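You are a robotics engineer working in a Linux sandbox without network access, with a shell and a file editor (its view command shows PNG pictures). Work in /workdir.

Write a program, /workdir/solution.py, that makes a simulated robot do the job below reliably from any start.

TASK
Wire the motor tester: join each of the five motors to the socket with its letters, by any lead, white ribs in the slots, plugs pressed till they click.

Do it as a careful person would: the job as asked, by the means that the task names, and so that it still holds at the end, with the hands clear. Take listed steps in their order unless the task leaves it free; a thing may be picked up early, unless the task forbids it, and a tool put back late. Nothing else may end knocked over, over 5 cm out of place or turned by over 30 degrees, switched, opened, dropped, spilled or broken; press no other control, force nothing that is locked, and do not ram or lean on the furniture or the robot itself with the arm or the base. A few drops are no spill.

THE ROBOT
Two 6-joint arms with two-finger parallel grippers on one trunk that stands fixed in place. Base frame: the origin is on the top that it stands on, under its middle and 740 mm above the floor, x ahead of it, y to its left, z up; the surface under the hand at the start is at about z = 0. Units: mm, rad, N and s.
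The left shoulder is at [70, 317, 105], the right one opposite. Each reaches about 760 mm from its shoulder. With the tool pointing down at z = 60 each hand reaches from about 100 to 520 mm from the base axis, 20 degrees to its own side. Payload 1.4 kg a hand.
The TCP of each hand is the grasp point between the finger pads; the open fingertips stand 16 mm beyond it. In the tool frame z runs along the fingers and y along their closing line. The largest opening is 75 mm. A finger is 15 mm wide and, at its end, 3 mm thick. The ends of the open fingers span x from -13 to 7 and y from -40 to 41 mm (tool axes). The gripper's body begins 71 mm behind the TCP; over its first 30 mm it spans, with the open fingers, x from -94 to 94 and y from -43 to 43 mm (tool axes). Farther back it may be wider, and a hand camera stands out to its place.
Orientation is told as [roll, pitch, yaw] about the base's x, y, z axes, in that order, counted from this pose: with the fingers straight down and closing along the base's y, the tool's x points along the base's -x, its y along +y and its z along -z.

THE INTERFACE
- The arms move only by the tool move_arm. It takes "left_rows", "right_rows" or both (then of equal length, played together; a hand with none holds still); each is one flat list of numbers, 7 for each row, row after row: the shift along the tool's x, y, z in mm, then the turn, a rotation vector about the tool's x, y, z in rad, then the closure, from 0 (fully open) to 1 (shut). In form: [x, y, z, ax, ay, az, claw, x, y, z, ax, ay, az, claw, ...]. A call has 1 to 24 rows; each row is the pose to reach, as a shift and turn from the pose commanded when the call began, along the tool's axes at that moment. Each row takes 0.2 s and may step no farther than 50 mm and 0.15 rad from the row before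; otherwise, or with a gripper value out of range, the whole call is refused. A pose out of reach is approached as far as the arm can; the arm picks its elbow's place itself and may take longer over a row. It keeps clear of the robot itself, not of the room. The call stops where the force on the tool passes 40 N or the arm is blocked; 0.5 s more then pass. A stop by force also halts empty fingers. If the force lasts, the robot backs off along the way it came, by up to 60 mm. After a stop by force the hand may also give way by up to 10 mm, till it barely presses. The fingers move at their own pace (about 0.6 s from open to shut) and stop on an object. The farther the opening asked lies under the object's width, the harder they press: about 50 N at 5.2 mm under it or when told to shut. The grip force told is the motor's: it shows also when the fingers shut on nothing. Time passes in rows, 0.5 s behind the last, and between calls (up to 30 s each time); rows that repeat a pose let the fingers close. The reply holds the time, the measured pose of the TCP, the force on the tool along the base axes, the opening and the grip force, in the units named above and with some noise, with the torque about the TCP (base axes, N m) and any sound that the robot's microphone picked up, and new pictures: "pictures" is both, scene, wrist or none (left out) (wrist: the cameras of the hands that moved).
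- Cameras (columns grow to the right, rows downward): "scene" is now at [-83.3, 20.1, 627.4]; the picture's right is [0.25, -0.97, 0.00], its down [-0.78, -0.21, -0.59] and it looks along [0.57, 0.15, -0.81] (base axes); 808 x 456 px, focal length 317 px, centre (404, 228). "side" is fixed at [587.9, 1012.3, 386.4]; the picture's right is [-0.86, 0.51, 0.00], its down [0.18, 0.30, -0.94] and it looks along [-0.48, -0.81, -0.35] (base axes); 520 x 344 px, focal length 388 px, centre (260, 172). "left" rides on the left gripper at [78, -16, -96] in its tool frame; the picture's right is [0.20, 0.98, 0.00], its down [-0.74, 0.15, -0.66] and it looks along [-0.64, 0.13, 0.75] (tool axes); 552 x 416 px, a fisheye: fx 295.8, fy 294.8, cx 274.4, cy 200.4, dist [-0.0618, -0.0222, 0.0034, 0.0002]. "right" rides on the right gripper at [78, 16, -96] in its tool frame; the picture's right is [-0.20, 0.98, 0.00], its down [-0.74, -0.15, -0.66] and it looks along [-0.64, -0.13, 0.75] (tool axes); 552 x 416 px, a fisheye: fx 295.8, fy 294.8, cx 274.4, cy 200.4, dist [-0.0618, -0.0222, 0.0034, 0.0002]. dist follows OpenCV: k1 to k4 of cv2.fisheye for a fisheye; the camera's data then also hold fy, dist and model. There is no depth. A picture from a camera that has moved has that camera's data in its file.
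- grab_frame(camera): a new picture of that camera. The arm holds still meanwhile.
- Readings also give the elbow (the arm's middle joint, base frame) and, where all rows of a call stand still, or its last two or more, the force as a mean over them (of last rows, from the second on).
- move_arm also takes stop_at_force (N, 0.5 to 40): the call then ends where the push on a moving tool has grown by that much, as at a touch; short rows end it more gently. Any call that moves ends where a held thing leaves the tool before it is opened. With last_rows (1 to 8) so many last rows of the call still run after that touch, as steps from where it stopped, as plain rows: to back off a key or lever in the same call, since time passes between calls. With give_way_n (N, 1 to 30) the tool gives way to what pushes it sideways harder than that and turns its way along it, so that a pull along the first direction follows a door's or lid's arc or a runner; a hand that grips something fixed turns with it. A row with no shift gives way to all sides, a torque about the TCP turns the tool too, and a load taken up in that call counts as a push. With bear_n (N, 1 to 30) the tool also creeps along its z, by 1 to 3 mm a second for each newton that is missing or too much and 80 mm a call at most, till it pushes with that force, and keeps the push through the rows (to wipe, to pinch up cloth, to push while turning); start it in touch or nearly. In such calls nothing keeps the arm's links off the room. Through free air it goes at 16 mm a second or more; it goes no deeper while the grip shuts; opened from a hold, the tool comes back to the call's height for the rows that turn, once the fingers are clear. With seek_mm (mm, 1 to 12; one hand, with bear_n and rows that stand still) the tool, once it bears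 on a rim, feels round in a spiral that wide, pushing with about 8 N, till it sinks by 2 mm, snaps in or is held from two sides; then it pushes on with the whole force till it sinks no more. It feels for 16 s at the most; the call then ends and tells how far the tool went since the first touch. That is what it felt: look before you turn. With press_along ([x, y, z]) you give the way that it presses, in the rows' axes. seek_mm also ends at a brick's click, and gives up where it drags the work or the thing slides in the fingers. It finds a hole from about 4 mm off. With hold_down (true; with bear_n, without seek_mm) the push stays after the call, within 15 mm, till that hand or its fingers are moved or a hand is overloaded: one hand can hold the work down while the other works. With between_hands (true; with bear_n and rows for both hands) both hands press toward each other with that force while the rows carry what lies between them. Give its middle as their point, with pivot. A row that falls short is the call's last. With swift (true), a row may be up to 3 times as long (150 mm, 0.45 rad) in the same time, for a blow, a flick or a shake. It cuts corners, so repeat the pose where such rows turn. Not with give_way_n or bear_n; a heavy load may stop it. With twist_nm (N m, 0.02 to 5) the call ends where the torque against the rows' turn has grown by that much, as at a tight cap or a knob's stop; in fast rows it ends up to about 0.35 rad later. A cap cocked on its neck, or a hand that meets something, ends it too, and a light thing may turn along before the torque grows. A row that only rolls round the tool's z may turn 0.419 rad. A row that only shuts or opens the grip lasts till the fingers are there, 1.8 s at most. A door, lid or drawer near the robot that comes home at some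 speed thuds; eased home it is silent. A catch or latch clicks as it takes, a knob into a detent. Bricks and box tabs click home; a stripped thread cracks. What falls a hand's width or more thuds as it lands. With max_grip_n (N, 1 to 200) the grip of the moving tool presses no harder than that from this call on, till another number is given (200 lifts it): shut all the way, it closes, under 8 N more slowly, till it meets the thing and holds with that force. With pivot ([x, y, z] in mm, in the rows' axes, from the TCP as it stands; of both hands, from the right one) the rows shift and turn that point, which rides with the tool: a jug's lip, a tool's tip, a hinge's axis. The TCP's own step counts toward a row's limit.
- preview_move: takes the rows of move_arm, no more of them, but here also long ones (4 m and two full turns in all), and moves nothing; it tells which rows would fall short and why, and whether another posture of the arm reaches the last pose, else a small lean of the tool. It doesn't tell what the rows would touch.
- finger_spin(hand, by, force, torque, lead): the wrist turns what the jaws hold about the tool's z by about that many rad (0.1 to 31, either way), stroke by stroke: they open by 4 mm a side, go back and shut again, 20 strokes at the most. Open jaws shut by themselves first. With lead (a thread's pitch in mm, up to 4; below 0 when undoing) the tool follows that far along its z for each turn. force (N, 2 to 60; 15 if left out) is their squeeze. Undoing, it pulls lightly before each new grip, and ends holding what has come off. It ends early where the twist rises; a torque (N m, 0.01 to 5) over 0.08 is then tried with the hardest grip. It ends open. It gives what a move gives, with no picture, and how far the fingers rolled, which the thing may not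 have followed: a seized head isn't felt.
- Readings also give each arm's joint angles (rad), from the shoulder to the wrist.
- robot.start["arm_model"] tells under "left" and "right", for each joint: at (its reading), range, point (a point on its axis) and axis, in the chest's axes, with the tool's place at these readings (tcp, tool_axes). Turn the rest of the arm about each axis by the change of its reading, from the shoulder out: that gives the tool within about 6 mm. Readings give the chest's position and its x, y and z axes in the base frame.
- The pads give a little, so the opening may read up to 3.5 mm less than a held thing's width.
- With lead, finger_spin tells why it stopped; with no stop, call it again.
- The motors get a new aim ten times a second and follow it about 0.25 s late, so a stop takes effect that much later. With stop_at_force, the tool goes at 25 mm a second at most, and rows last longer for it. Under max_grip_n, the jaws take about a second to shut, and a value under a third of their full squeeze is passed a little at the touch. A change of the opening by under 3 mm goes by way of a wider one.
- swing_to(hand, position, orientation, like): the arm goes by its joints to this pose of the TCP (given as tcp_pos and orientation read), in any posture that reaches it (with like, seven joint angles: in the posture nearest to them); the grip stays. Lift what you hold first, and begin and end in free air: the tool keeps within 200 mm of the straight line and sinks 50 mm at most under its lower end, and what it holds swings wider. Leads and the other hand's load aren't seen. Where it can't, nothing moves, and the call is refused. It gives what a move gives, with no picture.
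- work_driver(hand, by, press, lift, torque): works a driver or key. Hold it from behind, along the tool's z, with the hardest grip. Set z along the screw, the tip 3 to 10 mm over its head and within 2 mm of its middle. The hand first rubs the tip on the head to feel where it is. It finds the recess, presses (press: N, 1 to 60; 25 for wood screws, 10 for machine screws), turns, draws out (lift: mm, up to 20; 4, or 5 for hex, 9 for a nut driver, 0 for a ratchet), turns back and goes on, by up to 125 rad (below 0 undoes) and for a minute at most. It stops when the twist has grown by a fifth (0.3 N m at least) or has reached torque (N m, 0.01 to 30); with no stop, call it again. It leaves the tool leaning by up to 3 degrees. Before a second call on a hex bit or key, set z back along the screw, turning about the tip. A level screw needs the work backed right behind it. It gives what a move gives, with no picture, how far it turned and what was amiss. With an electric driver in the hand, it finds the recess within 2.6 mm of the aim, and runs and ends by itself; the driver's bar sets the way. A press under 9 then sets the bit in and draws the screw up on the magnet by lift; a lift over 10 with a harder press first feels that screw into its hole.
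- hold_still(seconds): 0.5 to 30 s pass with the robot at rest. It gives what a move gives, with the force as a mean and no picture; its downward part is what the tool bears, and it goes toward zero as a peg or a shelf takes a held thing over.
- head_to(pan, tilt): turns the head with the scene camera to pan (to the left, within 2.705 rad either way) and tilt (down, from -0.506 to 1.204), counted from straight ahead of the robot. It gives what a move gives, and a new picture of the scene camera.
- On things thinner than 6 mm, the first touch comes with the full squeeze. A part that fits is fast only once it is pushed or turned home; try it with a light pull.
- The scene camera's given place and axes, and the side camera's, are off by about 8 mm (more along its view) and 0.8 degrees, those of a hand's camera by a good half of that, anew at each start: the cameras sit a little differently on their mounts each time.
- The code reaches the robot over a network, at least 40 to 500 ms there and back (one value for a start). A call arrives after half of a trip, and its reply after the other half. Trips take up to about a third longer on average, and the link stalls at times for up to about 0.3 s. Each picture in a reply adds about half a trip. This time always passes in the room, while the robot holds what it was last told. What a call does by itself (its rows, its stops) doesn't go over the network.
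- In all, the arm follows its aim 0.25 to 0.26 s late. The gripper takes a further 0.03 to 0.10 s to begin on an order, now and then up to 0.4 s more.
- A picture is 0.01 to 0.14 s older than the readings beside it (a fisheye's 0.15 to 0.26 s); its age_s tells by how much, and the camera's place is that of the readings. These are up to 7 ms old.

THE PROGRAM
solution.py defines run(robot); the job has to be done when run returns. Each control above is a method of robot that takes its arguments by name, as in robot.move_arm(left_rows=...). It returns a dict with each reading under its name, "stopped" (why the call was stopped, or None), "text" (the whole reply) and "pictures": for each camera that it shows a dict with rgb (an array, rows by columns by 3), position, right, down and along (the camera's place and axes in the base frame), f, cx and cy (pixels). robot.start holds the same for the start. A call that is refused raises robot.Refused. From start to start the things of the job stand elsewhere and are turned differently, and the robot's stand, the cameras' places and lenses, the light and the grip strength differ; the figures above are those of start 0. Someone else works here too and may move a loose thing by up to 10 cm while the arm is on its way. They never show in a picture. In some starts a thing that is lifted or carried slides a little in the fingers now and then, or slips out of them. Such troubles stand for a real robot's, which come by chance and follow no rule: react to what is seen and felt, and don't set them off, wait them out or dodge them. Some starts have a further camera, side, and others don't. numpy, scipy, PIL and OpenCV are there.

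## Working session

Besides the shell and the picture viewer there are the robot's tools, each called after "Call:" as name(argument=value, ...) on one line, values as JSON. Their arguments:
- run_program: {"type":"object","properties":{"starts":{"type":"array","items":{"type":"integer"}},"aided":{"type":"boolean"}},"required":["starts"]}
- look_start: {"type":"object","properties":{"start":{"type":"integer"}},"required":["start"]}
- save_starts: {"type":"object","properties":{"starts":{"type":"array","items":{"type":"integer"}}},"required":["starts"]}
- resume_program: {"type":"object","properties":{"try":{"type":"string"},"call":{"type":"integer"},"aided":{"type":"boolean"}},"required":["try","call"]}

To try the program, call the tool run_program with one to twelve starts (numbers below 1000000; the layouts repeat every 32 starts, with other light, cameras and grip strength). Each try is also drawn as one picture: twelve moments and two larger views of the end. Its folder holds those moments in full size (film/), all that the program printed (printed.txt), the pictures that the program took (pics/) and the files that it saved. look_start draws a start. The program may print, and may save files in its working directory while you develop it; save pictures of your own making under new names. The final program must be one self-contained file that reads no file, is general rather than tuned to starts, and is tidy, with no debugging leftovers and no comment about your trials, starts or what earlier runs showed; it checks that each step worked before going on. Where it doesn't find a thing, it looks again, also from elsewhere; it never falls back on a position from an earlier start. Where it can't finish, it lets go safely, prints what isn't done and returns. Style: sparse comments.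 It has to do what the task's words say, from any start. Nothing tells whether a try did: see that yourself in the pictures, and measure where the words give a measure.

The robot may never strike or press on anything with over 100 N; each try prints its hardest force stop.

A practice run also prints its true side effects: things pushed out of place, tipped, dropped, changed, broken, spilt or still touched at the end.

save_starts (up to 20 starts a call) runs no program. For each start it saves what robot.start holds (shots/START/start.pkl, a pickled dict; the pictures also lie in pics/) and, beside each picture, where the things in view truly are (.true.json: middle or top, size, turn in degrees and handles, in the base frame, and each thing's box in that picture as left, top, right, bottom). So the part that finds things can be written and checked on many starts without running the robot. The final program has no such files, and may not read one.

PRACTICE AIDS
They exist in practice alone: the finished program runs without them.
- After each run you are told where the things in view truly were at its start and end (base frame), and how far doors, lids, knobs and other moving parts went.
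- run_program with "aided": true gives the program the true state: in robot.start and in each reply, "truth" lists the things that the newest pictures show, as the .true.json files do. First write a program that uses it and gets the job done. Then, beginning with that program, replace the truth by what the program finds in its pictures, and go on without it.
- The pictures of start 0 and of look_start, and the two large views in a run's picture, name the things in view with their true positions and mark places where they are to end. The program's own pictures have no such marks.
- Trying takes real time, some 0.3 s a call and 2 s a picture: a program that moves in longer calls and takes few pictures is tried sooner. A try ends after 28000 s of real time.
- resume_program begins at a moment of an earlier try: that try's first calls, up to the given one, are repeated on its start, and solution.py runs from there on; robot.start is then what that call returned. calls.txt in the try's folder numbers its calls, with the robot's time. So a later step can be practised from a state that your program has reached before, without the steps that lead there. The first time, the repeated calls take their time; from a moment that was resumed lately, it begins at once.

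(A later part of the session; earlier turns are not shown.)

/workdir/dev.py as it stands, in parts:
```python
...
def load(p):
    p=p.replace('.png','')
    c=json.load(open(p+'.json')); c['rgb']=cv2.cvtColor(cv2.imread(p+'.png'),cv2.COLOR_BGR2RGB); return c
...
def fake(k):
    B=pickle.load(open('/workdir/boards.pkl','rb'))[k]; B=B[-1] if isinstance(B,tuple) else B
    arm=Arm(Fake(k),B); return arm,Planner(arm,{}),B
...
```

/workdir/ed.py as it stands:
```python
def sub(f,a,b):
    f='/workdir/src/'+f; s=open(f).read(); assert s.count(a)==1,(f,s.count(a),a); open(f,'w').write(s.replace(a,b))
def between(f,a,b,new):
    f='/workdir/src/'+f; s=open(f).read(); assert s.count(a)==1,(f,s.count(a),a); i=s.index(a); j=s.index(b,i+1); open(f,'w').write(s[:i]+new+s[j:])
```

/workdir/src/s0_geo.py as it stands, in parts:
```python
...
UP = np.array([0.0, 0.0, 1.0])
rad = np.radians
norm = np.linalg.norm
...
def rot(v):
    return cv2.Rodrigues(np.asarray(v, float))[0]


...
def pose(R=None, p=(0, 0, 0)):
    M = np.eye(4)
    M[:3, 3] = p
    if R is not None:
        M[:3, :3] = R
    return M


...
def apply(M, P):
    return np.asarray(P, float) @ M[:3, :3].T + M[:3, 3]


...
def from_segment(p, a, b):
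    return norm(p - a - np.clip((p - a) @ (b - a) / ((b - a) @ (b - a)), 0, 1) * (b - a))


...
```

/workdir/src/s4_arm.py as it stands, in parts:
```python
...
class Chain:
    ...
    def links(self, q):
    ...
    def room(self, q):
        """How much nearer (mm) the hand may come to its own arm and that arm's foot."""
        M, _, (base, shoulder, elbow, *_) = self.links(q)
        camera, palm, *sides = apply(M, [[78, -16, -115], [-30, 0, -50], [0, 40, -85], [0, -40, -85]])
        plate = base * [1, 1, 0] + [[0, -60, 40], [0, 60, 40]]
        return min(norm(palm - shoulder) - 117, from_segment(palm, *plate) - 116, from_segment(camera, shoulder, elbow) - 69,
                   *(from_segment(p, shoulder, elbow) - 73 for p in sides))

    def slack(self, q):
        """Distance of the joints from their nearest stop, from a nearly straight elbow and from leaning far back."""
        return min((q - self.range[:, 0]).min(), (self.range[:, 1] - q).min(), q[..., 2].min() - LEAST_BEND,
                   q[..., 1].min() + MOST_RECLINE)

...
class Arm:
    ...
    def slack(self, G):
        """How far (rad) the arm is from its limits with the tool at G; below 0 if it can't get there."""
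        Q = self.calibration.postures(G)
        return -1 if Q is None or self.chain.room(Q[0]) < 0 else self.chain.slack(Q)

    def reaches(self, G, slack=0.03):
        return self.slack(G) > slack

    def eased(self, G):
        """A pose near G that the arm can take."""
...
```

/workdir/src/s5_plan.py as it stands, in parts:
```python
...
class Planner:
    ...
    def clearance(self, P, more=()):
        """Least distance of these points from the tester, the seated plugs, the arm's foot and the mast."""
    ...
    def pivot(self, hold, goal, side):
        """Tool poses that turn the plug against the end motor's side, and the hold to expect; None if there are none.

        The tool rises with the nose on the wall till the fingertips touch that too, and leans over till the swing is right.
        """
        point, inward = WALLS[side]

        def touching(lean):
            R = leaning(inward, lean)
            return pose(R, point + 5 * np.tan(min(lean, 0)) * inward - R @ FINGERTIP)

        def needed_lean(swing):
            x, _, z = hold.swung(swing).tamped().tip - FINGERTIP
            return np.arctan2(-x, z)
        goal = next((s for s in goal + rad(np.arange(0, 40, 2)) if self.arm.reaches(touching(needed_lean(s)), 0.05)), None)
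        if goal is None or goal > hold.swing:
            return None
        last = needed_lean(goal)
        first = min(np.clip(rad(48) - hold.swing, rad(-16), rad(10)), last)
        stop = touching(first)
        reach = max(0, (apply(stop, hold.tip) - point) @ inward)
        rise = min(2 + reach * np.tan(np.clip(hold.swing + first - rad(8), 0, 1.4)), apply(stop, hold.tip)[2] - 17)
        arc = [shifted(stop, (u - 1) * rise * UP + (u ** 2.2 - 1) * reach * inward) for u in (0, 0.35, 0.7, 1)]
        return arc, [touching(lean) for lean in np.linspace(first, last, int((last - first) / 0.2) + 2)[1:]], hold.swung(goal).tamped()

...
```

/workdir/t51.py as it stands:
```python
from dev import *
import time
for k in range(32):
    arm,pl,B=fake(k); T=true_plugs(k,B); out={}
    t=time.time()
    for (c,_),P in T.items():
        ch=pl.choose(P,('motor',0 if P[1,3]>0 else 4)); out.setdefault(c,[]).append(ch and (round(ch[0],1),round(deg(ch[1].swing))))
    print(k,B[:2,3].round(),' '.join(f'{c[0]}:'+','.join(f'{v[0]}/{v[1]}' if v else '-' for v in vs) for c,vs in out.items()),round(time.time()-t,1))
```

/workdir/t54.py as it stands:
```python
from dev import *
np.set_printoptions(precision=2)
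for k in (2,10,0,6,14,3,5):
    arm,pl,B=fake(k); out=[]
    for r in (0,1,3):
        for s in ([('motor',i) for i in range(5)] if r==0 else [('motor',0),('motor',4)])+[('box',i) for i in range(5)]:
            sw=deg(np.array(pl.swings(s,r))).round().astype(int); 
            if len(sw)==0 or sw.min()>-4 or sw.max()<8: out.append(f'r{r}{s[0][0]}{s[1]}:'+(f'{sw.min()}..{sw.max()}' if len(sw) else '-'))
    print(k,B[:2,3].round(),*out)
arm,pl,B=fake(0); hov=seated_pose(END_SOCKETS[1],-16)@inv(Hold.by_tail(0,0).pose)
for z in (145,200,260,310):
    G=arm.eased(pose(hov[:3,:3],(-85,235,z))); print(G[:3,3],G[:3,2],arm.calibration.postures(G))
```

```bash
cd /workdir && cat > t55.py <<'E'
from dev import *
import re
arm,pl,B=fake(14); ch=arm.chain
def old(q):
    M, _, (foot, shoulder, elbow, *_) = ch.links(q)
    camera, tcp, *sides = apply(M, [[78, -16, -96], [0, 0, 0], [0, 40, -85], [0, -40, -85]])
    return min(norm(camera - shoulder) - 75, from_segment(camera, shoulder, elbow) - 62, from_segment(tcp, foot * [1, 1, 0], foot) - 102, *(from_segment(p, shoulder, elbow) - 73 for p in sides))
D=[]
for st in (14,3,5):
    for qs,t,s,roll,d,sw in pickle.load(open(f'runs/034_start{st}/prev.pkl','rb')):
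        m=re.search(r'row ([\d, ]+) \(row \d+: ([^;]*);',t); rows=[int(x)-1 for x in m.group(1).split(',')] if m else []
        qs=qs[3:]; bad=[k+3 in rows for k in range(len(qs))]
        D+=list(zip(qs,bad))
        f=lambda L: sorted(a for a,b in zip(sw,L) if b); g=lambda L: (lambda x:f'{x[0]}..{x[-1]}' if x else '-')(f(L))
        N=[ch.room(q)<0 for q in qs]; O=[old(q)<0 for q in qs]
        if any(bad) or any(N) or any(O): print(st,s[1],'r',roll,'d',d,'of',g([1]*99),'true',g(bad),'old',g(O),'new',g(N),m and m.group(2)[-10:])
pickle.dump(D,open('coll2.pkl','wb'))
E
python3 t55.py
```

```text
14 0 r 0 d -15 of -28..24 true 8..24 old 0..24 new -4..24 bot's body
14 0 r 0 d 10 of -28..20 true -4..20 old -12..20 new -12..20 bot's body
14 0 r 0 d 28 of -28..20 true -8..20 old -12..20 new -16..20 bot's body
14 0 r 1 d 10 of -28..28 true - old - new 12..28 None
14 0 r 1 d 28 of -28..28 true - old - new 8..28 None
14 0 r 3 d -15 of -28..20 true - old - new -28..-4 None
14 0 r 3 d 10 of -28..20 true - old - new -28..20 None
14 0 r 3 d 28 of -28..20 true - old -24..-24 new -28..20 None
14 1 r 0 d -15 of -28..24 true - old 16..24 new 16..24 None
14 1 r 0 d 10 of -28..20 true 16..20 old 4..20 new 4..20 bot's body
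14 1 r 0 d 28 of -28..20 true 8..20 old -4..20 new -4..20 bot's body
14 1 r 1 d -15 of -28..20 true - old - new -28..0 None
14 1 r 1 d 10 of -28..20 true - old - new -28..20 None
14 1 r 1 d 28 of -28..20 true - old -28..-20 new -28..20 None
14 1 r 3 d 10 of -28..28 true - old - new 28..28 None
14 1 r 3 d 28 of -28..28 true - old - new 20..28 None
14 2 r 1 d -15 of -28..8 true - old - new -28..-24 None
14 2 r 1 d 10 of -28..8 true - old - new -28..-12 None
14 2 r 1 d 28 of -28..8 true - old - new -28..-12 None
3 0 r 0 d -15 of -28..28 true - old 20..28 new - None
3 0 r 0 d 10 of -28..28 true 24..28 old 12..28 new 20..28 bot's body
3 0 r 0 d 28 of -28..28 true 16..28 old 4..28 new 12..28 bot's body
3 1 r 0 d -15 of -28..24 true 12..24 old 4..24 new 4..24 bot's body
3 1 r 0 d 10 of -28..24 true 4..24 old -4..24 new -4..24 bot's body
3 1 r 0 d 28 of -28..24 true -4..24 old -8..24 new -8..24 bot's body
3 1 r 1 d 10 of -28..28 true - old - new 20..28 None
3 1 r 1 d 28 of -28..28 true - old - new 12..28 None
3 1 r 3 d 10 of -28..20 true - old - new -8..12 None
3 1 r 3 d 28 of -28..20 true - old - new -8..20 None
3 2 r 0 d -15 of -28..28 true 24..28 old 16..28 new 12..28 bot's body
3 2 r 0 d 10 of -28..24 true 12..24 old 4..24 new 4..24 bot's body
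3 2 r 0 d 28 of -28..24 true 4..24 old -4..24 new -4..24 bot's body
3 2 r 1 d 10 of -28..20 true - old - new -24..20 None
3 2 r 1 d 28 of -28..20 true - old - new -20..20 None
5 1 r 0 d -15 of -28..28 true 24..28 old 16..28 new 20..28 bot's body
5 1 r 0 d 10 of -28..28 true 8..28 old 4..28 new 8..28 bot's body
5 1 r 0 d 28 of -28..28 true 4..28 old 0..28 new 4..28 bot's body
5 1 r 3 d -15 of -28..12 true - old - new -28..-20 None
5 1 r 3 d 10 of -28..12 true - old - new -28..-8 None
5 1 r 3 d 28 of -28..12 true - old - new -28..-8 None
5 2 r 0 d -15 of -28..24 true 12..24 old 0..24 new 0..24 bot's body
5 2 r 0 d 10 of -28..24 true 0..24 old -8..24 new -8..24 bot's body
5 2 r 0 d 28 of -28..24 true -4..24 old -8..24 new -12..24 bot's body
5 2 r 1 d 10 of -28..28 true - old - new 20..28 None
5 2 r 1 d 28 of -28..28 true - old - new 16..28 None
5 2 r 3 d -15 of -28..24 true - old - new -28..-4 None
5 2 r 3 d 10 of -28..24 true - old - new -28..20 None
5 2 r 3 d 28 of -28..24 true - old - new -24..24 None
5 3 r 0 d -15 of -28..24 true - old 20..24 new 20..24 None
5 3 r 0 d 10 of -28..24 true 20..24 old 8..24 new 8..24 bot's body
5 3 r 0 d 28 of -28..24 true 12..24 old 0..24 new 4..24 bot's body
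5 3 r 1 d 10 of -28..20 true - old - new -16..20 None
5 3 r 1 d 28 of -28..20 true - old - new -12..20 None
```

```bash
cd /workdir && cat > t49.py <<'E'
from dev import *
arm,pl,B=fake(14); ch=arm.chain
D1=pickle.load(open('coll.pkl','rb')); D2=pickle.load(open('coll2.pkl','rb')); D=D1+D2; bad=np.array([b for _,b in D]); crit=np.arange(len(D))>=len(D1)
L=[ch.links(q) for q,_ in D]; M=np.array([l[0] for l in L]); P=np.array([l[2] for l in L])
pts=np.array([[x,y,z] for x in (-90,-60,-30,0,30,55,78) for y in (-40,-16,0,16,40) for z in (10,-20,-50,-75,-96,-108,-120,-150,-190)],float)
W=np.einsum('nij,pj->npi',M[:,:3,:3],pts)+M[:,None,:3,3]
def seg(a,b):
    d=(b-a)[:,None]; t=np.clip(((W-a[:,None])*d).sum(-1)/((d*d).sum(-1)+1e-9),0,1); return norm(W-a[:,None]-t[...,None]*d,axis=-1)
foot=P[:,0]*[1,1,0]
F={'sh':seg(P[:,1],P[:,1]),'upper':seg(P[:,1],P[:,2]),'col':seg(foot,P[:,0]),'col2':seg(foot,foot+[0,0,105]),'foot':seg(foot,foot)}
for a in (30,60,90):
    for z in (0,40,80): F[f'pl{a},{z}']=seg(foot+[0,-a,z],foot+[0,a,z])
left=bad.copy(); fp=np.zeros(len(bad),bool); wb=np.where(crit,1,1.0); wf=np.where(crit,1.0,0.15)
for it in range(7):
    best=None
    for k,d in F.items():
        for pc in (0,0.1,0.3,0.6,1,1.5):
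            th=np.percentile(d[~bad],pc,axis=0); n=wb[left]@(d[left]<th)-wf[~bad&~fp]@(d[~bad&~fp]<th); j=n.argmax()
            if best is None or n[j]>best[0]: best=(n[j],k,j,th[j])
    n,k,j,th=best; hit=F[k][:,j]<th; left&=~hit; fp|=hit&~bad; print(k,pts[j],round(th,1),'left',left[~crit].sum(),left[crit].sum(),'fp',fp[~crit].sum(),fp[crit].sum())
E
python3 t49.py
```

```text
upper [  55.  -16. -120.] 82.8 left 126 2 fp 70 18
pl60,40 [-30.   0. -50.] 118.1 left 59 2 fp 138 18
col2 [-30.   0. -50.] 128.7 left 29 2 fp 152 18
sh [ 78. -16. -96.] 68.4 left 14 0 fp 164 23
col2 [  0. -16. -50.] 109.2 left 10 0 fp 168 23
pl90,40 [  0. -16.  10.] 51.5 left 7 0 fp 172 23
pl90,80 [ 30.  40. -20.] 29.3 left 5 0 fp 176 23
```

```bash
cd /workdir && python3 - <<'E'
from ed import *
between('s4_arm.py',"        camera, palm, *sides =","    def slack(self, q)","""        lens, bracket, palm = apply(M, [[78, -16, -96], [55, -16, -120], [-30, 0, -50]])
        foot = base * [1, 1, 0]
        return min(norm(lens - shoulder) - 70, from_segment(bracket, shoulder, elbow) - 84,
                   from_segment(palm, foot, foot + 105 * UP) - 129, from_segment(palm, foot + [0, -60, 40], foot + [0, 60, 40]) - 118)

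""")
between('s6_job.py',"        down = pose(rot(rad(turn) * UP)","        while self.plan.clearance(apply(down","""        turned = [pose(rot(rad(turn) * share * UP) @ hover[:3, :3], (x, y, 145)) for share in (1, 0.8, 0.6, 0.4, 0)]
        down = next((G for G in turned if arm.reaches(arm.eased(G), 0.02)), turned[-1])
""")
E
python3 t55.py | grep -v "true - old - new -  *None" | grep -v "r 0 d -15" | head -30; python3 t54.py | head -7; python3 t51.py | grep -e "-,-" -e ":[2-9]\.[0-9]/[-0-9]*,[2-9]"; python3 t53.py | grep -v "^ "
```

```text
14 0 r 0 d 10 of -28..20 true -4..20 old -12..20 new -4..20 bot's body
14 0 r 0 d 28 of -28..20 true -8..20 old -12..20 new -8..20 bot's body
14 0 r 3 d 28 of -28..20 true - old -24..-24 new - None
14 1 r 0 d 10 of -28..20 true 16..20 old 4..20 new 4..20 bot's body
14 1 r 0 d 28 of -28..20 true 8..20 old -4..20 new -4..20 bot's body
14 1 r 1 d 28 of -28..20 true - old -28..-20 new - None
3 0 r 0 d 10 of -28..28 true 24..28 old 12..28 new 16..28 bot's body
3 0 r 0 d 28 of -28..28 true 16..28 old 4..28 new 8..28 bot's body
3 1 r 0 d 10 of -28..24 true 4..24 old -4..24 new 0..24 bot's body
3 1 r 0 d 28 of -28..24 true -4..24 old -8..24 new -4..24 bot's body
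3 2 r 0 d 10 of -28..24 true 12..24 old 4..24 new 8..24 bot's body
3 2 r 0 d 28 of -28..24 true 4..24 old -4..24 new 0..24 bot's body
3 3 r 0 d 28 of -28..28 true - old - new 28..28 None
5 1 r 0 d 10 of -28..28 true 8..28 old 4..28 new 8..28 bot's body
5 1 r 0 d 28 of -28..28 true 4..28 old 0..28 new 0..28 bot's body
5 2 r 0 d 10 of -28..24 true 0..24 old -8..24 new 0..24 bot's body
5 2 r 0 d 28 of -28..24 true -4..24 old -8..24 new -8..24 bot's body
5 3 r 0 d 10 of -28..24 true 20..24 old 8..24 new 8..24 bot's body
5 3 r 0 d 28 of -28..24 true 12..24 old 0..24 new 4..24 bot's body
2 [296. 160.] r0m4:4..24 r1m4:- r1b2:-24..-4 r1b3:-24..-20 r1b4:- r3m4:4..24
10 [317. 218.] r0m4:0..24 r1m4:-24..-12 r1b3:-24..0 r1b4:-24..-16 r3m4:0..24
0 [306. 272.] r1b4:-24..4
6 [299. 330.] r3m0:-24..4 r3b0:-24..0
14 [251. 225.] r0b0:-24..-8 r0b1:-24..-4 r1m4:-24..-24 r1b3:-24..-8 r1b4:-
3 [248. 287.] r0b0:-24..4 r0b1:-24..-8 r0b2:-24..-4 r1m4:-24..0 r1b4:-24..-4 r3b0:-24..4
5 [251. 335.] r0b2:-24..-8 r0b3:-24..-4 r3m0:-24..-4 r3b0:-24..-8
2 ['2,0.33,z32/44,c96,f15', '2,0.30,z22/44,c86,f5', '2,0.32,z42/44,c106,f25', '10,0.23,z32/45,c96,f15', '8,0.04,z22/44,c86,f5', '6,0.06,z42/44,c106,f25']
10 ['2,0.24,z32/44,c96,f15', '2,0.21,z22/44,c86,f5', '2,0.24,z42/44,c106,f25', '6,0.06,z32/44,c96,f15', '4,0.05,z22/44,c86,f5', '4,0.11,z42/44,c106,f25']
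0 ['2,0.14,z32/44,c96,f15', '2,0.09,z22/44,c86,f5', '2,0.13,z42/44,c106,f25', '2,0.05,z32/44,c96,f15', '2,0.06,z22/44,c86,f5', '2,0.05,z42/44,c106,f25']
6 ['2,0.05,z32/44,c96,f15', '2,0.06,z22/44,c86,f5', '2,0.05,z42/44,c106,f25', '2,0.15,z32/44,c96,f15', '2,0.10,z22/44,c86,f5', '2,0.15,z42/44,c106,f25']
14 ['2,0.29,z32/44,c96,f15', '2,0.26,z22/44,c86,f5', '2,0.29,z42/44,c106,f25', '2,0.08,z32/44,c96,f15', '2,0.05,z22/44,c86,f5', '2,0.08,z42/44,c106,f25']
3 ['2,0.20,z32/44,c96,f15', '2,0.15,z22/44,c86,f5', '2,0.20,z42/44,c106,f25', '2,0.13,z32/44,c96,f15', '2,0.07,z22/44,c86,f5', '2,0.13,z42/44,c106,f25']
5 ['2,0.08,z32/44,c96,f15', '2,0.05,z22/44,c86,f5', '2,0.08,z42/44,c106,f25', '2,0.22,z32/44,c96,f15', '2,0.18,z22/44,c86,f5', '2,0.22,z42/44,c106,f25']Traceback (most recent call last):
  File "/workdir/t51.py", line 7, in <module>
    ch=pl.choose(P,('motor',0 if P[1,3]>0 else 4)); out.setdefault(c,[]).append(ch and (round(ch[0],1),round(deg(ch[1].swing))))
                                                                                                                 ^^^^^^^^^^^
AttributeError: 'numpy.ndarray' object has no attribute 'swing'
```

```bash
cd /workdir && python3 - <<'E'
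from ed import *
sub('s5_plan.py',"np.clip(rad(48) - hold.swing, rad(-16), rad(10))","np.clip(rad(56) - hold.swing, rad(-16), rad(10))")
sub('s5_plan.py',"apply(stop, hold.tip)[2] - 17)","apply(stop, hold.tip)[2] - 17, 30)")
E
sed -i 's/round(deg(ch\[1\].swing))/round(deg(ch.hold.swing))/' t51.py; python3 t51.py | grep -e "-,-" -e ":[2-9]\.[0-9]/[-0-9]*,[2-9]" -e ":-,[2-9]"; python3 t53.py | grep -v "^ " | head -2; echo "CAP=340" | ./b.sh
```

```text
2 ['2,0.33,z33/44,c97,f16', '2,0.30,z33/44,c97,f16', '2,0.32,z36/44,c114,f20', '10,0.23,z33/45,c97,f16', '8,0.04,z33/44,c97,f16', '6,0.06,z36/44,c114,f20']
10 ['2,0.24,z33/44,c97,f16', '2,0.21,z33/44,c97,f16', '2,0.24,z36/44,c114,f20', '6,0.06,z33/44,c97,f16', '4,0.05,z33/44,c97,f16', '4,0.11,z36/44,c114,f20']
```

Call:
run_program(starts=[2,10,0,6,14,3,5,22,15,7,28,30], aided=true)

```text
start 2: the program ran to its end; ended at 393 s after 152 calls; force stops 0; side effects: none; picture: runs/035_start2/film.png
truly, at the start (base frame, mm): red-plugged lead middle [256.0, 494.0, 3.0]; red lead plug middle [187.0, 412.0, 6.0], turned -29.0 degrees; red lead plug middle [225.0, 391.0, 6.0], turned -29.0 degrees; blue-plugged lead middle [337.0, 539.0, 3.0]; blue lead plug middle [275.0, 450.0, 6.0], turned -28.0 degrees; blue lead plug middle [315.0, 434.0, 6.0], turned -22.0 degrees; green-plugged lead middle [497.0, 502.0, 3.0]; green lead plug middle [438.0, 411.0, 6.0], turned -22.0 degrees; green lead plug middle [478.0, 395.0, 6.0], turned -22.0 degrees; yellow-plugged lead middle [188.0, -124.0, 3.0]; yellow lead plug middle [122.0, -38.0, 6.0], turned -154.0 degrees; yellow lead plug middle [161.0, -19.0, 6.0], turned -154.0 degrees; orange-plugged lead middle [340.0, -168.0, 3.0]; orange lead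 plug middle [276.0, -81.0, 6.0], turned -155.0 degrees; orange lead plug middle [316.0, -62.0, 6.0], turned -155.0 degrees; ring gear middle [290.0, -365.0, 14.0], turned -90.0 degrees
truly, at the end (base frame, mm): red-plugged lead middle [339.0, 184.0, 79.0]; red lead plug middle [242.0, 220.0, 49.0], turned -91.0 degrees; red lead plug middle [352.0, 100.0, 69.0], turned -90.0 degrees; blue-plugged lead middle [336.0, 539.0, 3.0]; blue lead plug middle [275.0, 450.0, 6.0], turned -27.0 degrees; blue lead plug middle [315.0, 434.0, 6.0], turned -22.0 degrees; green-plugged lead middle [497.0, 502.0, 3.0]; green lead plug middle [438.0, 411.0, 6.0], turned -22.0 degrees; green lead plug middle [478.0, 395.0, 6.0], turned -22.0 degrees; yellow-plugged lead middle [188.0, -124.0, 3.0]; yellow lead plug middle [122.0, -38.0, 6.0], turned -154.0 degrees; yellow lead plug middle [161.0, -19.0, 6.0], turned -154.0 degrees; orange-plugged lead middle [344.0, 92.0, 76.0]; orange lead plug middle [242.0, 70.0, 49.0], turned -91.0 degrees; orange lead plug middle [352.0, 170.0, 69.0], turned -90.0 degrees; ring gear middle [290.0, -365.0, 14.0], turned -90.0 degrees
seated 4 t 392.4

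start 10: the program ran to its end; ended at 341 s after 126 calls; force stops 0; side effects: none; picture: runs/035_start10/film.png
truly, at the start (base frame, mm): red-plugged lead middle [107.0, 504.0, 3.0]; red lead plug middle [106.0, 396.0, 6.0], turned 11.0 degrees; red lead plug middle [149.0, 404.0, 6.0], turned 11.0 degrees; blue-plugged lead middle [233.0, 548.0, 3.0]; blue lead plug middle [266.0, 445.0, 6.0], turned 29.0 degrees; blue lead plug middle [304.0, 467.0, 6.0], turned 29.0 degrees; green-plugged lead middle [399.0, 550.0, 3.0]; green lead plug middle [362.0, 448.0, 6.0], turned -8.0 degrees; green lead plug middle [406.0, 442.0, 6.0], turned -8.0 degrees; yellow-plugged lead middle [72.0, -66.0, 3.0]; yellow lead plug middle [85.0, 42.0, 6.0], turned 161.0 degrees; yellow lead plug middle [126.0, 28.0, 6.0], turned 161.0 degrees; orange-plugged lead middle [184.0, -118.0, 3.0]; orange lead plug middle [169.0, -11.0, 6.0], turned 176.0 degrees; orange lead plug middle [213.0, -14.0, 6.0], turned 176.0 degrees; ring gear middle [290.0, -315.0, 14.0], turned -90.0 degrees
truly, at the end (base frame, mm): red-plugged lead middle [107.0, 504.0, 3.0]; red lead plug middle [106.0, 396.0, 6.0], turned 11.0 degrees; red lead plug middle [149.0, 404.0, 6.0], turned 11.0 degrees; blue-plugged lead middle [342.0, 232.0, 78.0]; blue lead plug middle [242.0, 270.0, 49.0], turned -90.0 degrees; blue lead plug middle [352.0, 150.0, 69.0], turned -90.0 degrees; green-plugged lead middle [399.0, 550.0, 3.0]; green lead plug middle [362.0, 448.0, 6.0], turned -8.0 degrees; green lead plug middle [406.0, 442.0, 6.0], turned -8.0 degrees; yellow-plugged lead middle [72.0, -66.0, 3.0]; yellow lead plug middle [85.0, 42.0, 6.0], turned 161.0 degrees; yellow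 lead plug middle [126.0, 28.0, 6.0], turned 161.0 degrees; orange-plugged lead middle [384.0, 41.0, 45.0]; orange lead plug middle [273.0, -38.0, 8.0], turned -31.0 degrees; orange lead plug middle [352.0, 80.0, 69.0], turned -90.0 degrees; ring gear middle [290.0, -315.0, 14.0], turned -90.0 degrees
seated 3 t 340.2

start 0: the program ran to its end; ended at 370 s after 145 calls; force stops 0; side effects: none; picture: runs/035_start0/film.png
truly, at the start (base frame, mm): red-plugged lead middle [182.0, 601.0, 3.0]; red lead plug middle [186.0, 494.0, 6.0], turned 14.0 degrees; red lead plug middle [229.0, 504.0, 6.0], turned 14.0 degrees; blue-plugged lead middle [299.0, 609.0, 3.0]; blue lead plug middle [278.0, 503.0, 6.0], turned 0.0 degrees; blue lead plug middle [322.0, 503.0, 6.0], turned 0.0 degrees; green-plugged lead middle [399.0, 597.0, 3.0]; green lead plug middle [386.0, 489.0, 6.0], turned 5.0 degrees; green lead plug middle [430.0, 493.0, 6.0], turned 5.0 degrees; yellow-plugged lead middle [126.0, 26.0, 3.0]; yellow lead plug middle [103.0, 132.0, 6.0], turned -179.0 degrees; yellow lead plug middle [147.0, 132.0, 6.0], turned -179.0 degrees; orange-plugged lead middle [343.0, -84.0, 3.0]; orange lead plug middle [336.0, 24.0, 6.0], turned 172.0 degrees; orange lead plug middle [380.0, 18.0, 6.0], turned 172.0 degrees; ring gear middle [290.0, -265.0, 14.0], turned -90.0 degrees
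truly, at the end (base frame, mm): red-plugged lead middle [337.0, 285.0, 78.0]; red lead plug middle [242.0, 320.0, 49.0], turned -90.0 degrees; red lead plug middle [352.0, 200.0, 69.0], turned -90.0 degrees; blue-plugged lead middle [289.0, 606.0, 3.0]; blue lead plug middle [289.0, 501.0, 6.0], turned 14.0 degrees; blue lead plug middle [351.0, 510.0, 6.0], turned 25.0 degrees; green-plugged lead middle [399.0, 597.0, 3.0]; green lead plug middle [386.0, 489.0, 6.0], turned 5.0 degrees; green lead plug middle [430.0, 493.0, 6.0], turned 5.0 degrees; yellow-plugged lead middle [126.0, 26.0, 3.0]; yellow lead plug middle [103.0, 132.0, 6.0], turned -179.0 degrees; yellow lead plug middle [147.0, 132.0, 6.0], turned -179.0 degrees; orange-plugged lead middle [389.0, 82.0, 41.0]; orange lead plug middle [290.0, -13.0, 8.0], turned -35.0 degrees; orange lead plug middle [353.0, 130.0, 70.0], turned -89.0 degrees; ring gear middle [290.0, -265.0, 14.0], turned -90.0 degrees
seated 3 t 368.8

start 6: the program ran to its end; ended at 368 s after 129 calls; force stops 0; side effects: none; picture: runs/035_start6/film.png
truly, at the start (base frame, mm): red-plugged lead middle [213.0, 651.0, 3.0]; red lead plug middle [159.0, 557.0, 6.0], turned -18.0 degrees; red lead plug middle [201.0, 544.0, 6.0], turned -18.0 degrees; blue-plugged lead middle [311.0, 667.0, 3.0]; blue lead plug middle [273.0, 566.0, 6.0], turned -9.0 degrees; blue lead plug middle [317.0, 559.0, 6.0], turned -9.0 degrees; green-plugged lead middle [463.0, 660.0, 3.0]; green lead plug middle [419.0, 561.0, 6.0], turned -12.0 degrees; green lead plug middle [462.0, 552.0, 6.0], turned -12.0 degrees; yellow-plugged lead middle [176.0, -23.0, 3.0]; yellow lead plug middle [127.0, 74.0, 6.0], turned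 -165.0 degrees; yellow lead plug middle [170.0, 85.0, 6.0], turned -165.0 degrees; orange-plugged lead middle [294.0, -25.0, 3.0]; orange lead plug middle [324.0, 79.0, 6.0], turned 152.0 degrees; orange lead plug middle [363.0, 59.0, 6.0], turned 153.0 degrees; ring gear middle [290.0, -215.0, 14.0], turned -90.0 degrees
truly, at the end (base frame, mm): red-plugged lead middle [339.0, 332.0, 76.0]; red lead plug middle [242.0, 370.0, 48.0], turned -90.0 degrees; red lead plug middle [352.0, 250.0, 69.0], turned -90.0 degrees; blue-plugged lead middle [312.0, 668.0, 3.0]; blue lead plug middle [279.0, 565.0, 6.0], turned -7.0 degrees; blue lead plug middle [316.0, 561.0, 6.0], turned -10.0 degrees; green-plugged lead middle [463.0, 660.0, 3.0]; green lead plug middle [419.0, 561.0, 6.0], turned -12.0 degrees; green lead plug middle [462.0, 552.0, 6.0], turned -12.0 degrees; yellow-plugged lead middle [383.0, 138.0, 42.0]; yellow lead plug middle [270.0, 58.0, 9.0], turned 22.0 degrees; yellow lead plug middle [353.0, 180.0, 70.0], turned -91.0 degrees; orange-plugged lead middle [298.0, -27.0, 3.0]; orange lead plug middle [324.0, 79.0, 6.0], turned 158.0 degrees; orange lead plug middle [363.0, 59.0, 6.0], turned 153.0 degrees; ring gear middle [290.0, -215.0, 14.0], turned -90.0 degrees
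seated 3 t 366.9

start 14: the program ran to its end; ended at 366 s after 140 calls; force stops 0; side effects: none; picture: runs/035_start14/film.png
truly, at the start (base frame, mm): red-plugged lead middle [111.0, 543.0, 3.0]; red lead plug middle [41.0, 461.0, 6.0], turned -28.0 degrees; red lead plug middle [80.0, 440.0, 6.0], turned -28.0 degrees; blue-plugged lead middle [256.0, 550.0, 4.0]; blue lead plug middle [219.0, 445.0, 6.0], turned -11.0 degrees; blue lead plug middle [249.0, 450.0, 6.0], turned -18.0 degrees; green-plugged lead middle [314.0, 546.0, 4.0]; green lead plug middle [306.0, 442.0, 6.0], turned 9.0 degrees; green lead plug middle [348.0, 441.0, 6.0], turned 9.0 degrees; yellow-plugged lead middle [143.0, -159.0, 3.0]; yellow lead plug middle [122.0, -53.0, 6.0], turned 180.0 degrees; yellow lead plug middle [166.0, -53.0, 6.0], turned 180.0 degrees; orange-plugged lead middle [388.0, -98.0, 3.0]; orange lead plug middle [325.0, -11.0, 6.0], turned -156.0 degrees; orange lead plug middle [365.0, 7.0, 6.0], turned -156.0 degrees; ring gear middle [240.0, -315.0, 14.0], turned -90.0 degrees
truly, at the end (base frame, mm): red-plugged lead middle [111.0, 543.0, 3.0]; red lead plug middle [41.0, 461.0, 6.0], turned -28.0 degrees; red lead plug middle [80.0, 440.0, 6.0], turned -27.0 degrees; blue-plugged lead middle [252.0, 191.0, 76.0]; blue lead plug middle [192.0, 270.0, 48.0], turned -89.0 degrees; blue lead plug middle [302.0, 150.0, 70.0], turned -90.0 degrees; green-plugged lead middle [249.0, 527.0, 5.0]; green lead plug middle [248.0, 425.0, 7.0], turned 169.0 degrees; green lead plug middle [331.0, 534.0, 6.0], turned -44.0 degrees; yellow-plugged lead middle [350.0, 41.0, 48.0]; yellow lead plug middle [264.0, -61.0, 8.0],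 turned 41.0 degrees; yellow lead plug middle [302.0, 80.0, 69.0], turned -90.0 degrees; orange-plugged lead middle [388.0, -98.0, 3.0]; orange lead plug middle [325.0, -11.0, 6.0], turned -156.0 degrees; orange lead plug middle [365.0, 7.0, 6.0], turned -156.0 degrees; ring gear middle [240.0, -315.0, 14.0], turned -90.0 degrees
seated 3 t 365.3

start 3: the program ran to its end; ended at 349 s after 141 calls; force stops 0; side effects: none; picture: runs/035_start3/film.png
truly, at the start (base frame, mm): red-plugged lead middle [138.0, 647.0, 3.0]; red lead plug middle [126.0, 540.0, 6.0], turned 6.0 degrees; red lead plug middle [170.0, 544.0, 6.0], turned 6.0 degrees; blue-plugged lead middle [167.0, 588.0, 12.0]; blue lead plug middle [127.0, 489.0, 6.0], turned -4.0 degrees; blue lead plug middle [171.0, 486.0, 6.0], turned -4.0 degrees; green-plugged lead middle [309.0, 613.0, 3.0]; green lead plug middle [339.0, 509.0, 6.0], turned 28.0 degrees; green lead plug middle [378.0, 529.0, 6.0], turned 28.0 degrees; yellow-plugged lead middle [68.0, -59.0, 3.0]; yellow lead plug middle [62.0, 49.0, 6.0], turned 172.0 degrees; yellow lead plug middle [105.0, 43.0, 6.0], turned 172.0 degrees; orange-plugged lead middle [386.0, -90.0, 3.0]; orange lead plug middle [317.0, -7.0, 6.0], turned -152.0 degrees; orange lead plug middle [356.0, 14.0, 6.0], turned -152.0 degrees; wiring chart middle [542.0, 284.0, 133.0], turned -94.0 degrees
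truly, at the end (base frame, mm): red-plugged lead middle [138.0, 647.0, 3.0]; red lead plug middle [126.0, 540.0, 6.0], turned 5.0 degrees; red lead plug middle [170.0, 544.0, 6.0], turned 6.0 degrees; blue-plugged lead middle [279.0, 284.0, 81.0]; blue lead plug middle [192.0, 320.0, 48.0], turned -90.0 degrees; blue lead plug middle [302.0, 200.0, 69.0], turned -90.0 degrees; green-plugged lead middle [309.0, 613.0, 3.0]; green lead plug middle [339.0, 509.0, 6.0], turned 28.0 degrees; green lead plug middle [378.0, 529.0, 6.0], turned 28.0 degrees; yellow-plugged lead middle [290.0, 192.0, 70.0]; yellow lead plug middle [192.0, 170.0, 48.0], turned -90.0 degrees; yellow lead plug middle [302.0, 270.0, 69.0], turned -90.0 degrees; orange-plugged lead middle [386.0, -90.0, 3.0]; orange lead plug middle [317.0, -7.0, 6.0], turned -152.0 degrees; orange lead plug middle [356.0, 14.0, 6.0], turned -152.0 degrees; ring gear middle [240.0, -265.0, 14.0], turned -90.0 degrees
seated 4 t 349.2

start 5: the program ran to its end; ended at 395 s after 146 calls; force stops 0; side effects: none; picture: runs/035_start5/film.png
truly, at the start (base frame, mm): red-plugged lead middle [48.0, 638.0, 3.0]; red lead plug middle [85.0, 536.0, 6.0], turned 32.0 degrees; red lead plug middle [122.0, 560.0, 6.0], turned 32.0 degrees; blue-plugged lead middle [198.0, 654.0, 3.0]; blue lead plug middle [179.0, 548.0, 6.0], turned 2.0 degrees; blue lead plug middle [223.0, 549.0, 6.0], turned 2.0 degrees; green-plugged lead middle [362.0, 684.0, 3.0]; green lead plug middle [323.0, 582.0, 6.0], turned -10.0 degrees; green lead plug middle [366.0, 575.0, 6.0], turned -10.0 degrees; yellow-plugged lead middle [96.0, 71.0, 3.0]; yellow lead plug middle [58.0, 172.0, 6.0], turned -171.0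 degrees; yellow lead plug middle [101.0, 179.0, 6.0], turned -171.0 degrees; orange-plugged lead middle [244.0, -13.0, 3.0]; orange lead plug middle [216.0, 92.0, 6.0], turned -177.0 degrees; orange lead plug middle [260.0, 94.0, 6.0], turned -177.0 degrees; wiring chart middle [546.0, 229.0, 133.0], turned -89.0 degrees
truly, at the end (base frame, mm): red-plugged lead middle [48.0, 638.0, 3.0]; red lead plug middle [85.0, 536.0, 6.0], turned 32.0 degrees; red lead plug middle [122.0, 560.0, 6.0], turned 32.0 degrees; blue-plugged lead middle [291.0, 334.0, 79.0]; blue lead plug middle [192.0, 370.0, 49.0], turned -89.0 degrees; blue lead plug middle [302.0, 250.0, 69.0], turned -90.0 degrees; green-plugged lead middle [362.0, 684.0, 3.0]; green lead plug middle [323.0, 582.0, 6.0], turned -10.0 degrees; green lead plug middle [366.0, 575.0, 6.0], turned -10.0 degrees; yellow-plugged lead middle [96.0, 71.0, 3.0]; yellow lead plug middle [58.0, 172.0, 6.0], turned -171.0 degrees; yellow lead plug middle [101.0, 179.0, 6.0], turned -171.0 degrees; orange-plugged lead middle [292.0, 243.0, 72.0]; orange lead plug middle [192.0, 220.0, 49.0], turned -90.0 degrees; orange lead plug middle [302.0, 320.0, 69.0], turned -90.0 degrees; ring gear middle [240.0, -215.0, 14.0], turned -90.0 degrees
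seated 4 t 393.7

start 22: the program ran to its end; ended at 434 s after 143 calls; force stops 0; side effects: none; picture: runs/035_start22/film.png
truly, at the start (base frame, mm): red-plugged lead middle [37.0, 526.0, 3.0]; red lead plug middle [81.0, 427.0, 6.0], turned 36.0 degrees; red lead plug middle [116.0, 452.0, 6.0], turned 36.0 degrees; blue-plugged lead middle [270.0, 604.0, 3.0]; blue lead plug middle [263.0, 497.0, 6.0], turned 8.0 degrees; blue lead plug middle [307.0, 503.0, 6.0], turned 8.0 degrees; green-plugged lead middle [475.0, 603.0, 3.0]; green lead plug middle [457.0, 496.0, 6.0], turned 2.0 degrees; green lead plug middle [501.0, 498.0, 6.0], turned 2.0 degrees; yellow-plugged lead middle [161.0, -61.0, 3.0]; yellow lead plug middle [166.0, 47.0, 6.0], turned 165.0 degrees; yellow lead plug middle [208.0, 36.0, 6.0], turned 165.0 degrees; orange-plugged lead middle [295.0, -95.0, 3.0]; orange lead plug middle [292.0, 13.0, 6.0], turned 170.0 degrees; orange lead plug middle [335.0, 6.0, 6.0], turned 170.0 degrees; ring gear middle [290.0, -265.0, 14.0], turned -90.0 degrees
truly, at the end (base frame, mm): red-plugged lead middle [37.0, 526.0, 3.0]; red lead plug middle [81.0, 427.0, 6.0], turned 36.0 degrees; red lead plug middle [116.0, 452.0, 6.0], turned 36.0 degrees; blue-plugged lead middle [341.0, 285.0, 80.0]; blue lead plug middle [242.0, 320.0, 49.0], turned -89.0 degrees; blue lead plug middle [353.0, 200.0, 70.0], turned -90.0 degrees; green-plugged lead middle [475.0, 603.0, 3.0]; green lead plug middle [457.0, 496.0, 6.0], turned 2.0 degrees; green lead plug middle [501.0, 498.0, 6.0], turned 2.0 degrees; yellow-plugged lead middle [379.0, 89.0, 56.0]; yellow lead plug middle [272.0, 81.0, 14.0], turned -67.0 degrees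; yellow lead plug middle [352.0, 130.0, 70.0], turned -90.0 degrees; orange-plugged lead middle [295.0, -95.0, 3.0]; orange lead plug middle [292.0, 13.0, 6.0], turned 170.0 degrees; orange lead plug middle [335.0, 6.0, 6.0], turned 170.0 degrees; ring gear middle [290.0, -265.0, 14.0], turned -90.0 degrees
seated 3 t 432.2

start 15: the program ran to its end; ended at 354 s after 137 calls; force stops 0; side effects: none; picture: runs/035_start15/film.png
truly, at the start (base frame, mm): red-plugged lead middle [44.0, 527.0, 3.0]; red lead plug middle [13.0, 424.0, 6.0], turned -5.0 degrees; red lead plug middle [57.0, 420.0, 6.0], turned -5.0 degrees; blue-plugged lead middle [180.0, 553.0, 3.0]; blue lead plug middle [157.0, 447.0, 6.0], turned -4.0 degrees; blue lead plug middle [198.0, 447.0, 6.0], turned -1.0 degrees; green-plugged lead middle [253.0, 556.0, 3.0]; green lead plug middle [240.0, 452.0, 6.0], turned 5.0 degrees; green lead plug middle [281.0, 449.0, 6.0], turned 5.0 degrees; yellow-plugged lead middle [197.0, -160.0, 3.0]; yellow lead plug middle [137.0, -70.0, 6.0], turned -158.0 degrees; yellow lead plug middle [178.0, -53.0, 6.0], turned -158.0 degrees; orange-plugged lead middle [296.0, -104.0, 3.0]; orange lead plug middle [229.0, -19.0, 6.0], turned -153.0 degrees; orange lead plug middle [268.0, 1.0, 6.0], turned -153.0 degrees; ring gear middle [240.0, -315.0, 14.0], turned -90.0 degrees
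truly, at the end (base frame, mm): red-plugged lead middle [44.0, 527.0, 3.0]; red lead plug middle [13.0, 424.0, 6.0], turned -5.0 degrees; red lead plug middle [57.0, 420.0, 6.0], turned -5.0 degrees; blue-plugged lead middle [323.0, 429.0, 45.0]; blue lead plug middle [289.0, 531.0, 8.0], turned 117.0 degrees; blue lead plug middle [302.0, 360.0, 69.0], turned -90.0 degrees; green-plugged lead middle [255.0, 558.0, 3.0]; green lead plug middle [245.0, 454.0, 6.0], turned 7.0 degrees; green lead plug middle [284.0, 452.0, 6.0], turned 6.0 degrees; yellow-plugged lead middle [197.0, -160.0, 3.0]; yellow lead plug middle [137.0, -70.0, 6.0], turned -158.0 degrees; yellow lead plug middle [178.0, -53.0, 6.0], turned -158.0 degrees; orange-plugged lead middle [296.0, -104.0, 3.0]; orange lead plug middle [229.0, -19.0, 6.0], turned -153.0 degrees; orange lead plug middle [268.0, 1.0, 6.0], turned -153.0 degrees; ring gear middle [240.0, -315.0, 14.0], turned -90.0 degrees
seated 1 t 353.4

start 7: the program ran to its end; ended at 63 s after 18 calls; force stops 0; side effects: none; picture: runs/035_start7/film.png
truly, at the start (base frame, mm): red-plugged lead middle [91.0, 650.0, 3.0]; red lead plug middle [125.0, 548.0, 6.0], turned 30.0 degrees; red lead plug middle [163.0, 570.0, 6.0], turned 30.0 degrees; blue-plugged lead middle [250.0, 677.0, 5.0]; blue lead plug middle [219.0, 570.0, 6.0], turned -6.0 degrees; blue lead plug middle [251.0, 576.0, 7.0], turned -16.0 degrees; green-plugged lead middle [274.0, 681.0, 4.0]; green lead plug middle [309.0, 580.0, 6.0], turned 30.0 degrees; green lead plug middle [348.0, 601.0, 6.0], turned 33.0 degrees; yellow-plugged lead middle [175.0, -31.0, 3.0]; yellow lead plug middle [114.0, 59.0, 6.0], turned -158.0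 degrees; yellow lead plug middle [155.0, 76.0, 6.0], turned -158.0 degrees; orange-plugged lead middle [321.0, -24.0, 3.0]; orange lead plug middle [349.0, 81.0, 6.0], turned 153.0 degrees; orange lead plug middle [388.0, 61.0, 6.0], turned 153.0 degrees; wiring chart middle [517.0, 393.0, 133.0], turned -82.0 degrees
truly, at the end (base frame, mm): red-plugged lead middle [91.0, 650.0, 3.0]; red lead plug middle [125.0, 548.0, 6.0], turned 30.0 degrees; red lead plug middle [163.0, 570.0, 6.0], turned 30.0 degrees; blue-plugged lead middle [250.0, 677.0, 5.0]; blue lead plug middle [219.0, 570.0, 6.0], turned -6.0 degrees; blue lead plug middle [251.0, 576.0, 7.0], turned -16.0 degrees; green-plugged lead middle [274.0, 681.0, 4.0]; green lead plug middle [309.0, 580.0, 6.0], turned 30.0 degrees; green lead plug middle [348.0, 601.0, 6.0], turned 33.0 degrees; yellow-plugged lead middle [175.0, -31.0, 3.0]; yellow lead plug middle [114.0, 59.0, 6.0], turned -158.0 degrees; yellow lead plug middle [155.0, 76.0, 6.0], turned -158.0 degrees; orange-plugged lead middle [321.0, -24.0, 3.0]; orange lead plug middle [349.0, 81.0, 6.0], turned 153.0 degrees; orange lead plug middle [388.0, 61.0, 6.0], turned 153.0 degrees; ring gear middle [240.0, -215.0, 14.0], turned -90.0 degrees
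Nothing is wired: the tester's letters can't be read

start 28: the program ran to its end; ended at 427 s after 170 calls; force stops 0; side effects: none; picture: runs/035_start28/film.png
truly, at the start (base frame, mm): red-plugged lead middle [116.0, 571.0, 3.0]; red lead plug middle [122.0, 464.0, 6.0], turned 15.0 degrees; red lead plug middle [164.0, 475.0, 6.0], turned 15.0 degrees; blue-plugged lead middle [293.0, 550.0, 4.0]; blue lead plug middle [262.0, 446.0, 6.0], turned -5.0 degrees; blue lead plug middle [306.0, 442.0, 6.0], turned -3.0 degrees; green-plugged lead middle [346.0, 581.0, 4.0]; green lead plug middle [369.0, 477.0, 6.0], turned 25.0 degrees; green lead plug middle [411.0, 492.0, 6.0], turned 24.0 degrees; yellow-plugged lead middle [137.0, -112.0, 3.0]; yellow lead plug middle [102.0, -10.0, 6.0], turned -173.0 degrees; yellow lead plug middle [146.0, -4.0, 6.0], turned -173.0 degrees; orange-plugged lead middle [223.0, -120.0, 3.0]; orange lead plug middle [257.0, -17.0, 6.0], turned 150.0 degrees; orange lead plug middle [295.0, -39.0, 6.0], turned 150.0 degrees; ring gear middle [290.0, -315.0, 14.0], turned -90.0 degrees
truly, at the end (base frame, mm): red-plugged lead middle [116.0, 571.0, 3.0]; red lead plug middle [122.0, 464.0, 6.0], turned 15.0 degrees; red lead plug middle [164.0, 475.0, 6.0], turned 15.0 degrees; blue-plugged lead middle [340.0, 239.0, 79.0]; blue lead plug middle [242.0, 270.0, 49.0], turned -90.0 degrees; blue lead plug middle [352.0, 150.0, 69.0], turned -90.0 degrees; green-plugged lead middle [336.0, 447.0, 4.0]; green lead plug middle [435.0, 427.0, 6.0], turned -111.0 degrees; green lead plug middle [442.0, 457.0, 8.0], turned -76.0 degrees; yellow-plugged lead middle [137.0, -112.0, 3.0]; yellow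 lead plug middle [102.0, -10.0, 6.0], turned -173.0 degrees; yellow lead plug middle [146.0, -4.0, 6.0], turned -173.0 degrees; orange-plugged lead middle [340.0, 141.0, 70.0]; orange lead plug middle [242.0, 120.0, 49.0], turned -90.0 degrees; orange lead plug middle [352.0, 220.0, 69.0], turned -90.0 degrees; ring gear middle [290.0, -315.0, 14.0], turned -90.0 degrees
seated 4 t 425.8

start 30: the program ran to its end; ended at 358 s after 129 calls; force stops 0; side effects: none; picture: runs/035_start30/film.png
truly, at the start (base frame, mm): red-plugged lead middle [131.0, 580.0, 3.0]; red lead plug middle [98.0, 477.0, 6.0], turned -6.0 degrees; red lead plug middle [142.0, 472.0, 6.0], turned -6.0 degrees; blue-plugged lead middle [197.0, 646.0, 3.0]; blue lead plug middle [218.0, 539.0, 6.0], turned 22.0 degrees; blue lead plug middle [258.0, 556.0, 6.0], turned 22.0 degrees; green-plugged lead middle [360.0, 647.0, 3.0]; green lead plug middle [324.0, 545.0, 6.0], turned -8.0 degrees; green lead plug middle [367.0, 539.0, 6.0], turned -8.0 degrees; yellow-plugged lead middle [115.0, 2.0, 3.0]; yellow lead plug middle [145.0, 107.0, 6.0], turned 152.0 degrees; yellow lead plug middle [184.0, 86.0, 6.0], turned 153.0 degrees; orange-plugged lead middle [322.0, -39.0, 3.0]; orange lead plug middle [319.0, 69.0, 6.0], turned 169.0 degrees; orange lead plug middle [363.0, 61.0, 6.0], turned 169.0 degrees; ring gear middle [290.0, -215.0, 14.0], turned -90.0 degrees
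truly, at the end (base frame, mm): red-plugged lead middle [131.0, 580.0, 3.0]; red lead plug middle [98.0, 477.0, 6.0], turned -6.0 degrees; red lead plug middle [142.0, 472.0, 6.0], turned -6.0 degrees; blue-plugged lead middle [322.0, 505.0, 41.0]; blue lead plug middle [206.0, 518.0, 6.0], turned 147.0 degrees; blue lead plug middle [353.0, 460.0, 70.0], turned -91.0 degrees; green-plugged lead middle [360.0, 647.0, 3.0]; green lead plug middle [325.0, 545.0, 6.0], turned -6.0 degrees; green lead plug middle [367.0, 539.0, 6.0], turned -8.0 degrees; yellow-plugged lead middle [115.0, 2.0, 3.0]; yellow lead plug middle [145.0, 107.0, 6.0], turned 152.0 degrees; yellow lead plug middle [184.0, 86.0, 6.0], turned 153.0 degrees; orange-plugged lead middle [322.0, -39.0, 3.0]; orange lead plug middle [319.0, 69.0, 6.0], turned 169.0 degrees; orange lead plug middle [363.0, 61.0, 6.0], turned 169.0 degrees; ring gear middle [290.0, -215.0, 14.0], turned -90.0 degrees
seated 1 t 357.2
```

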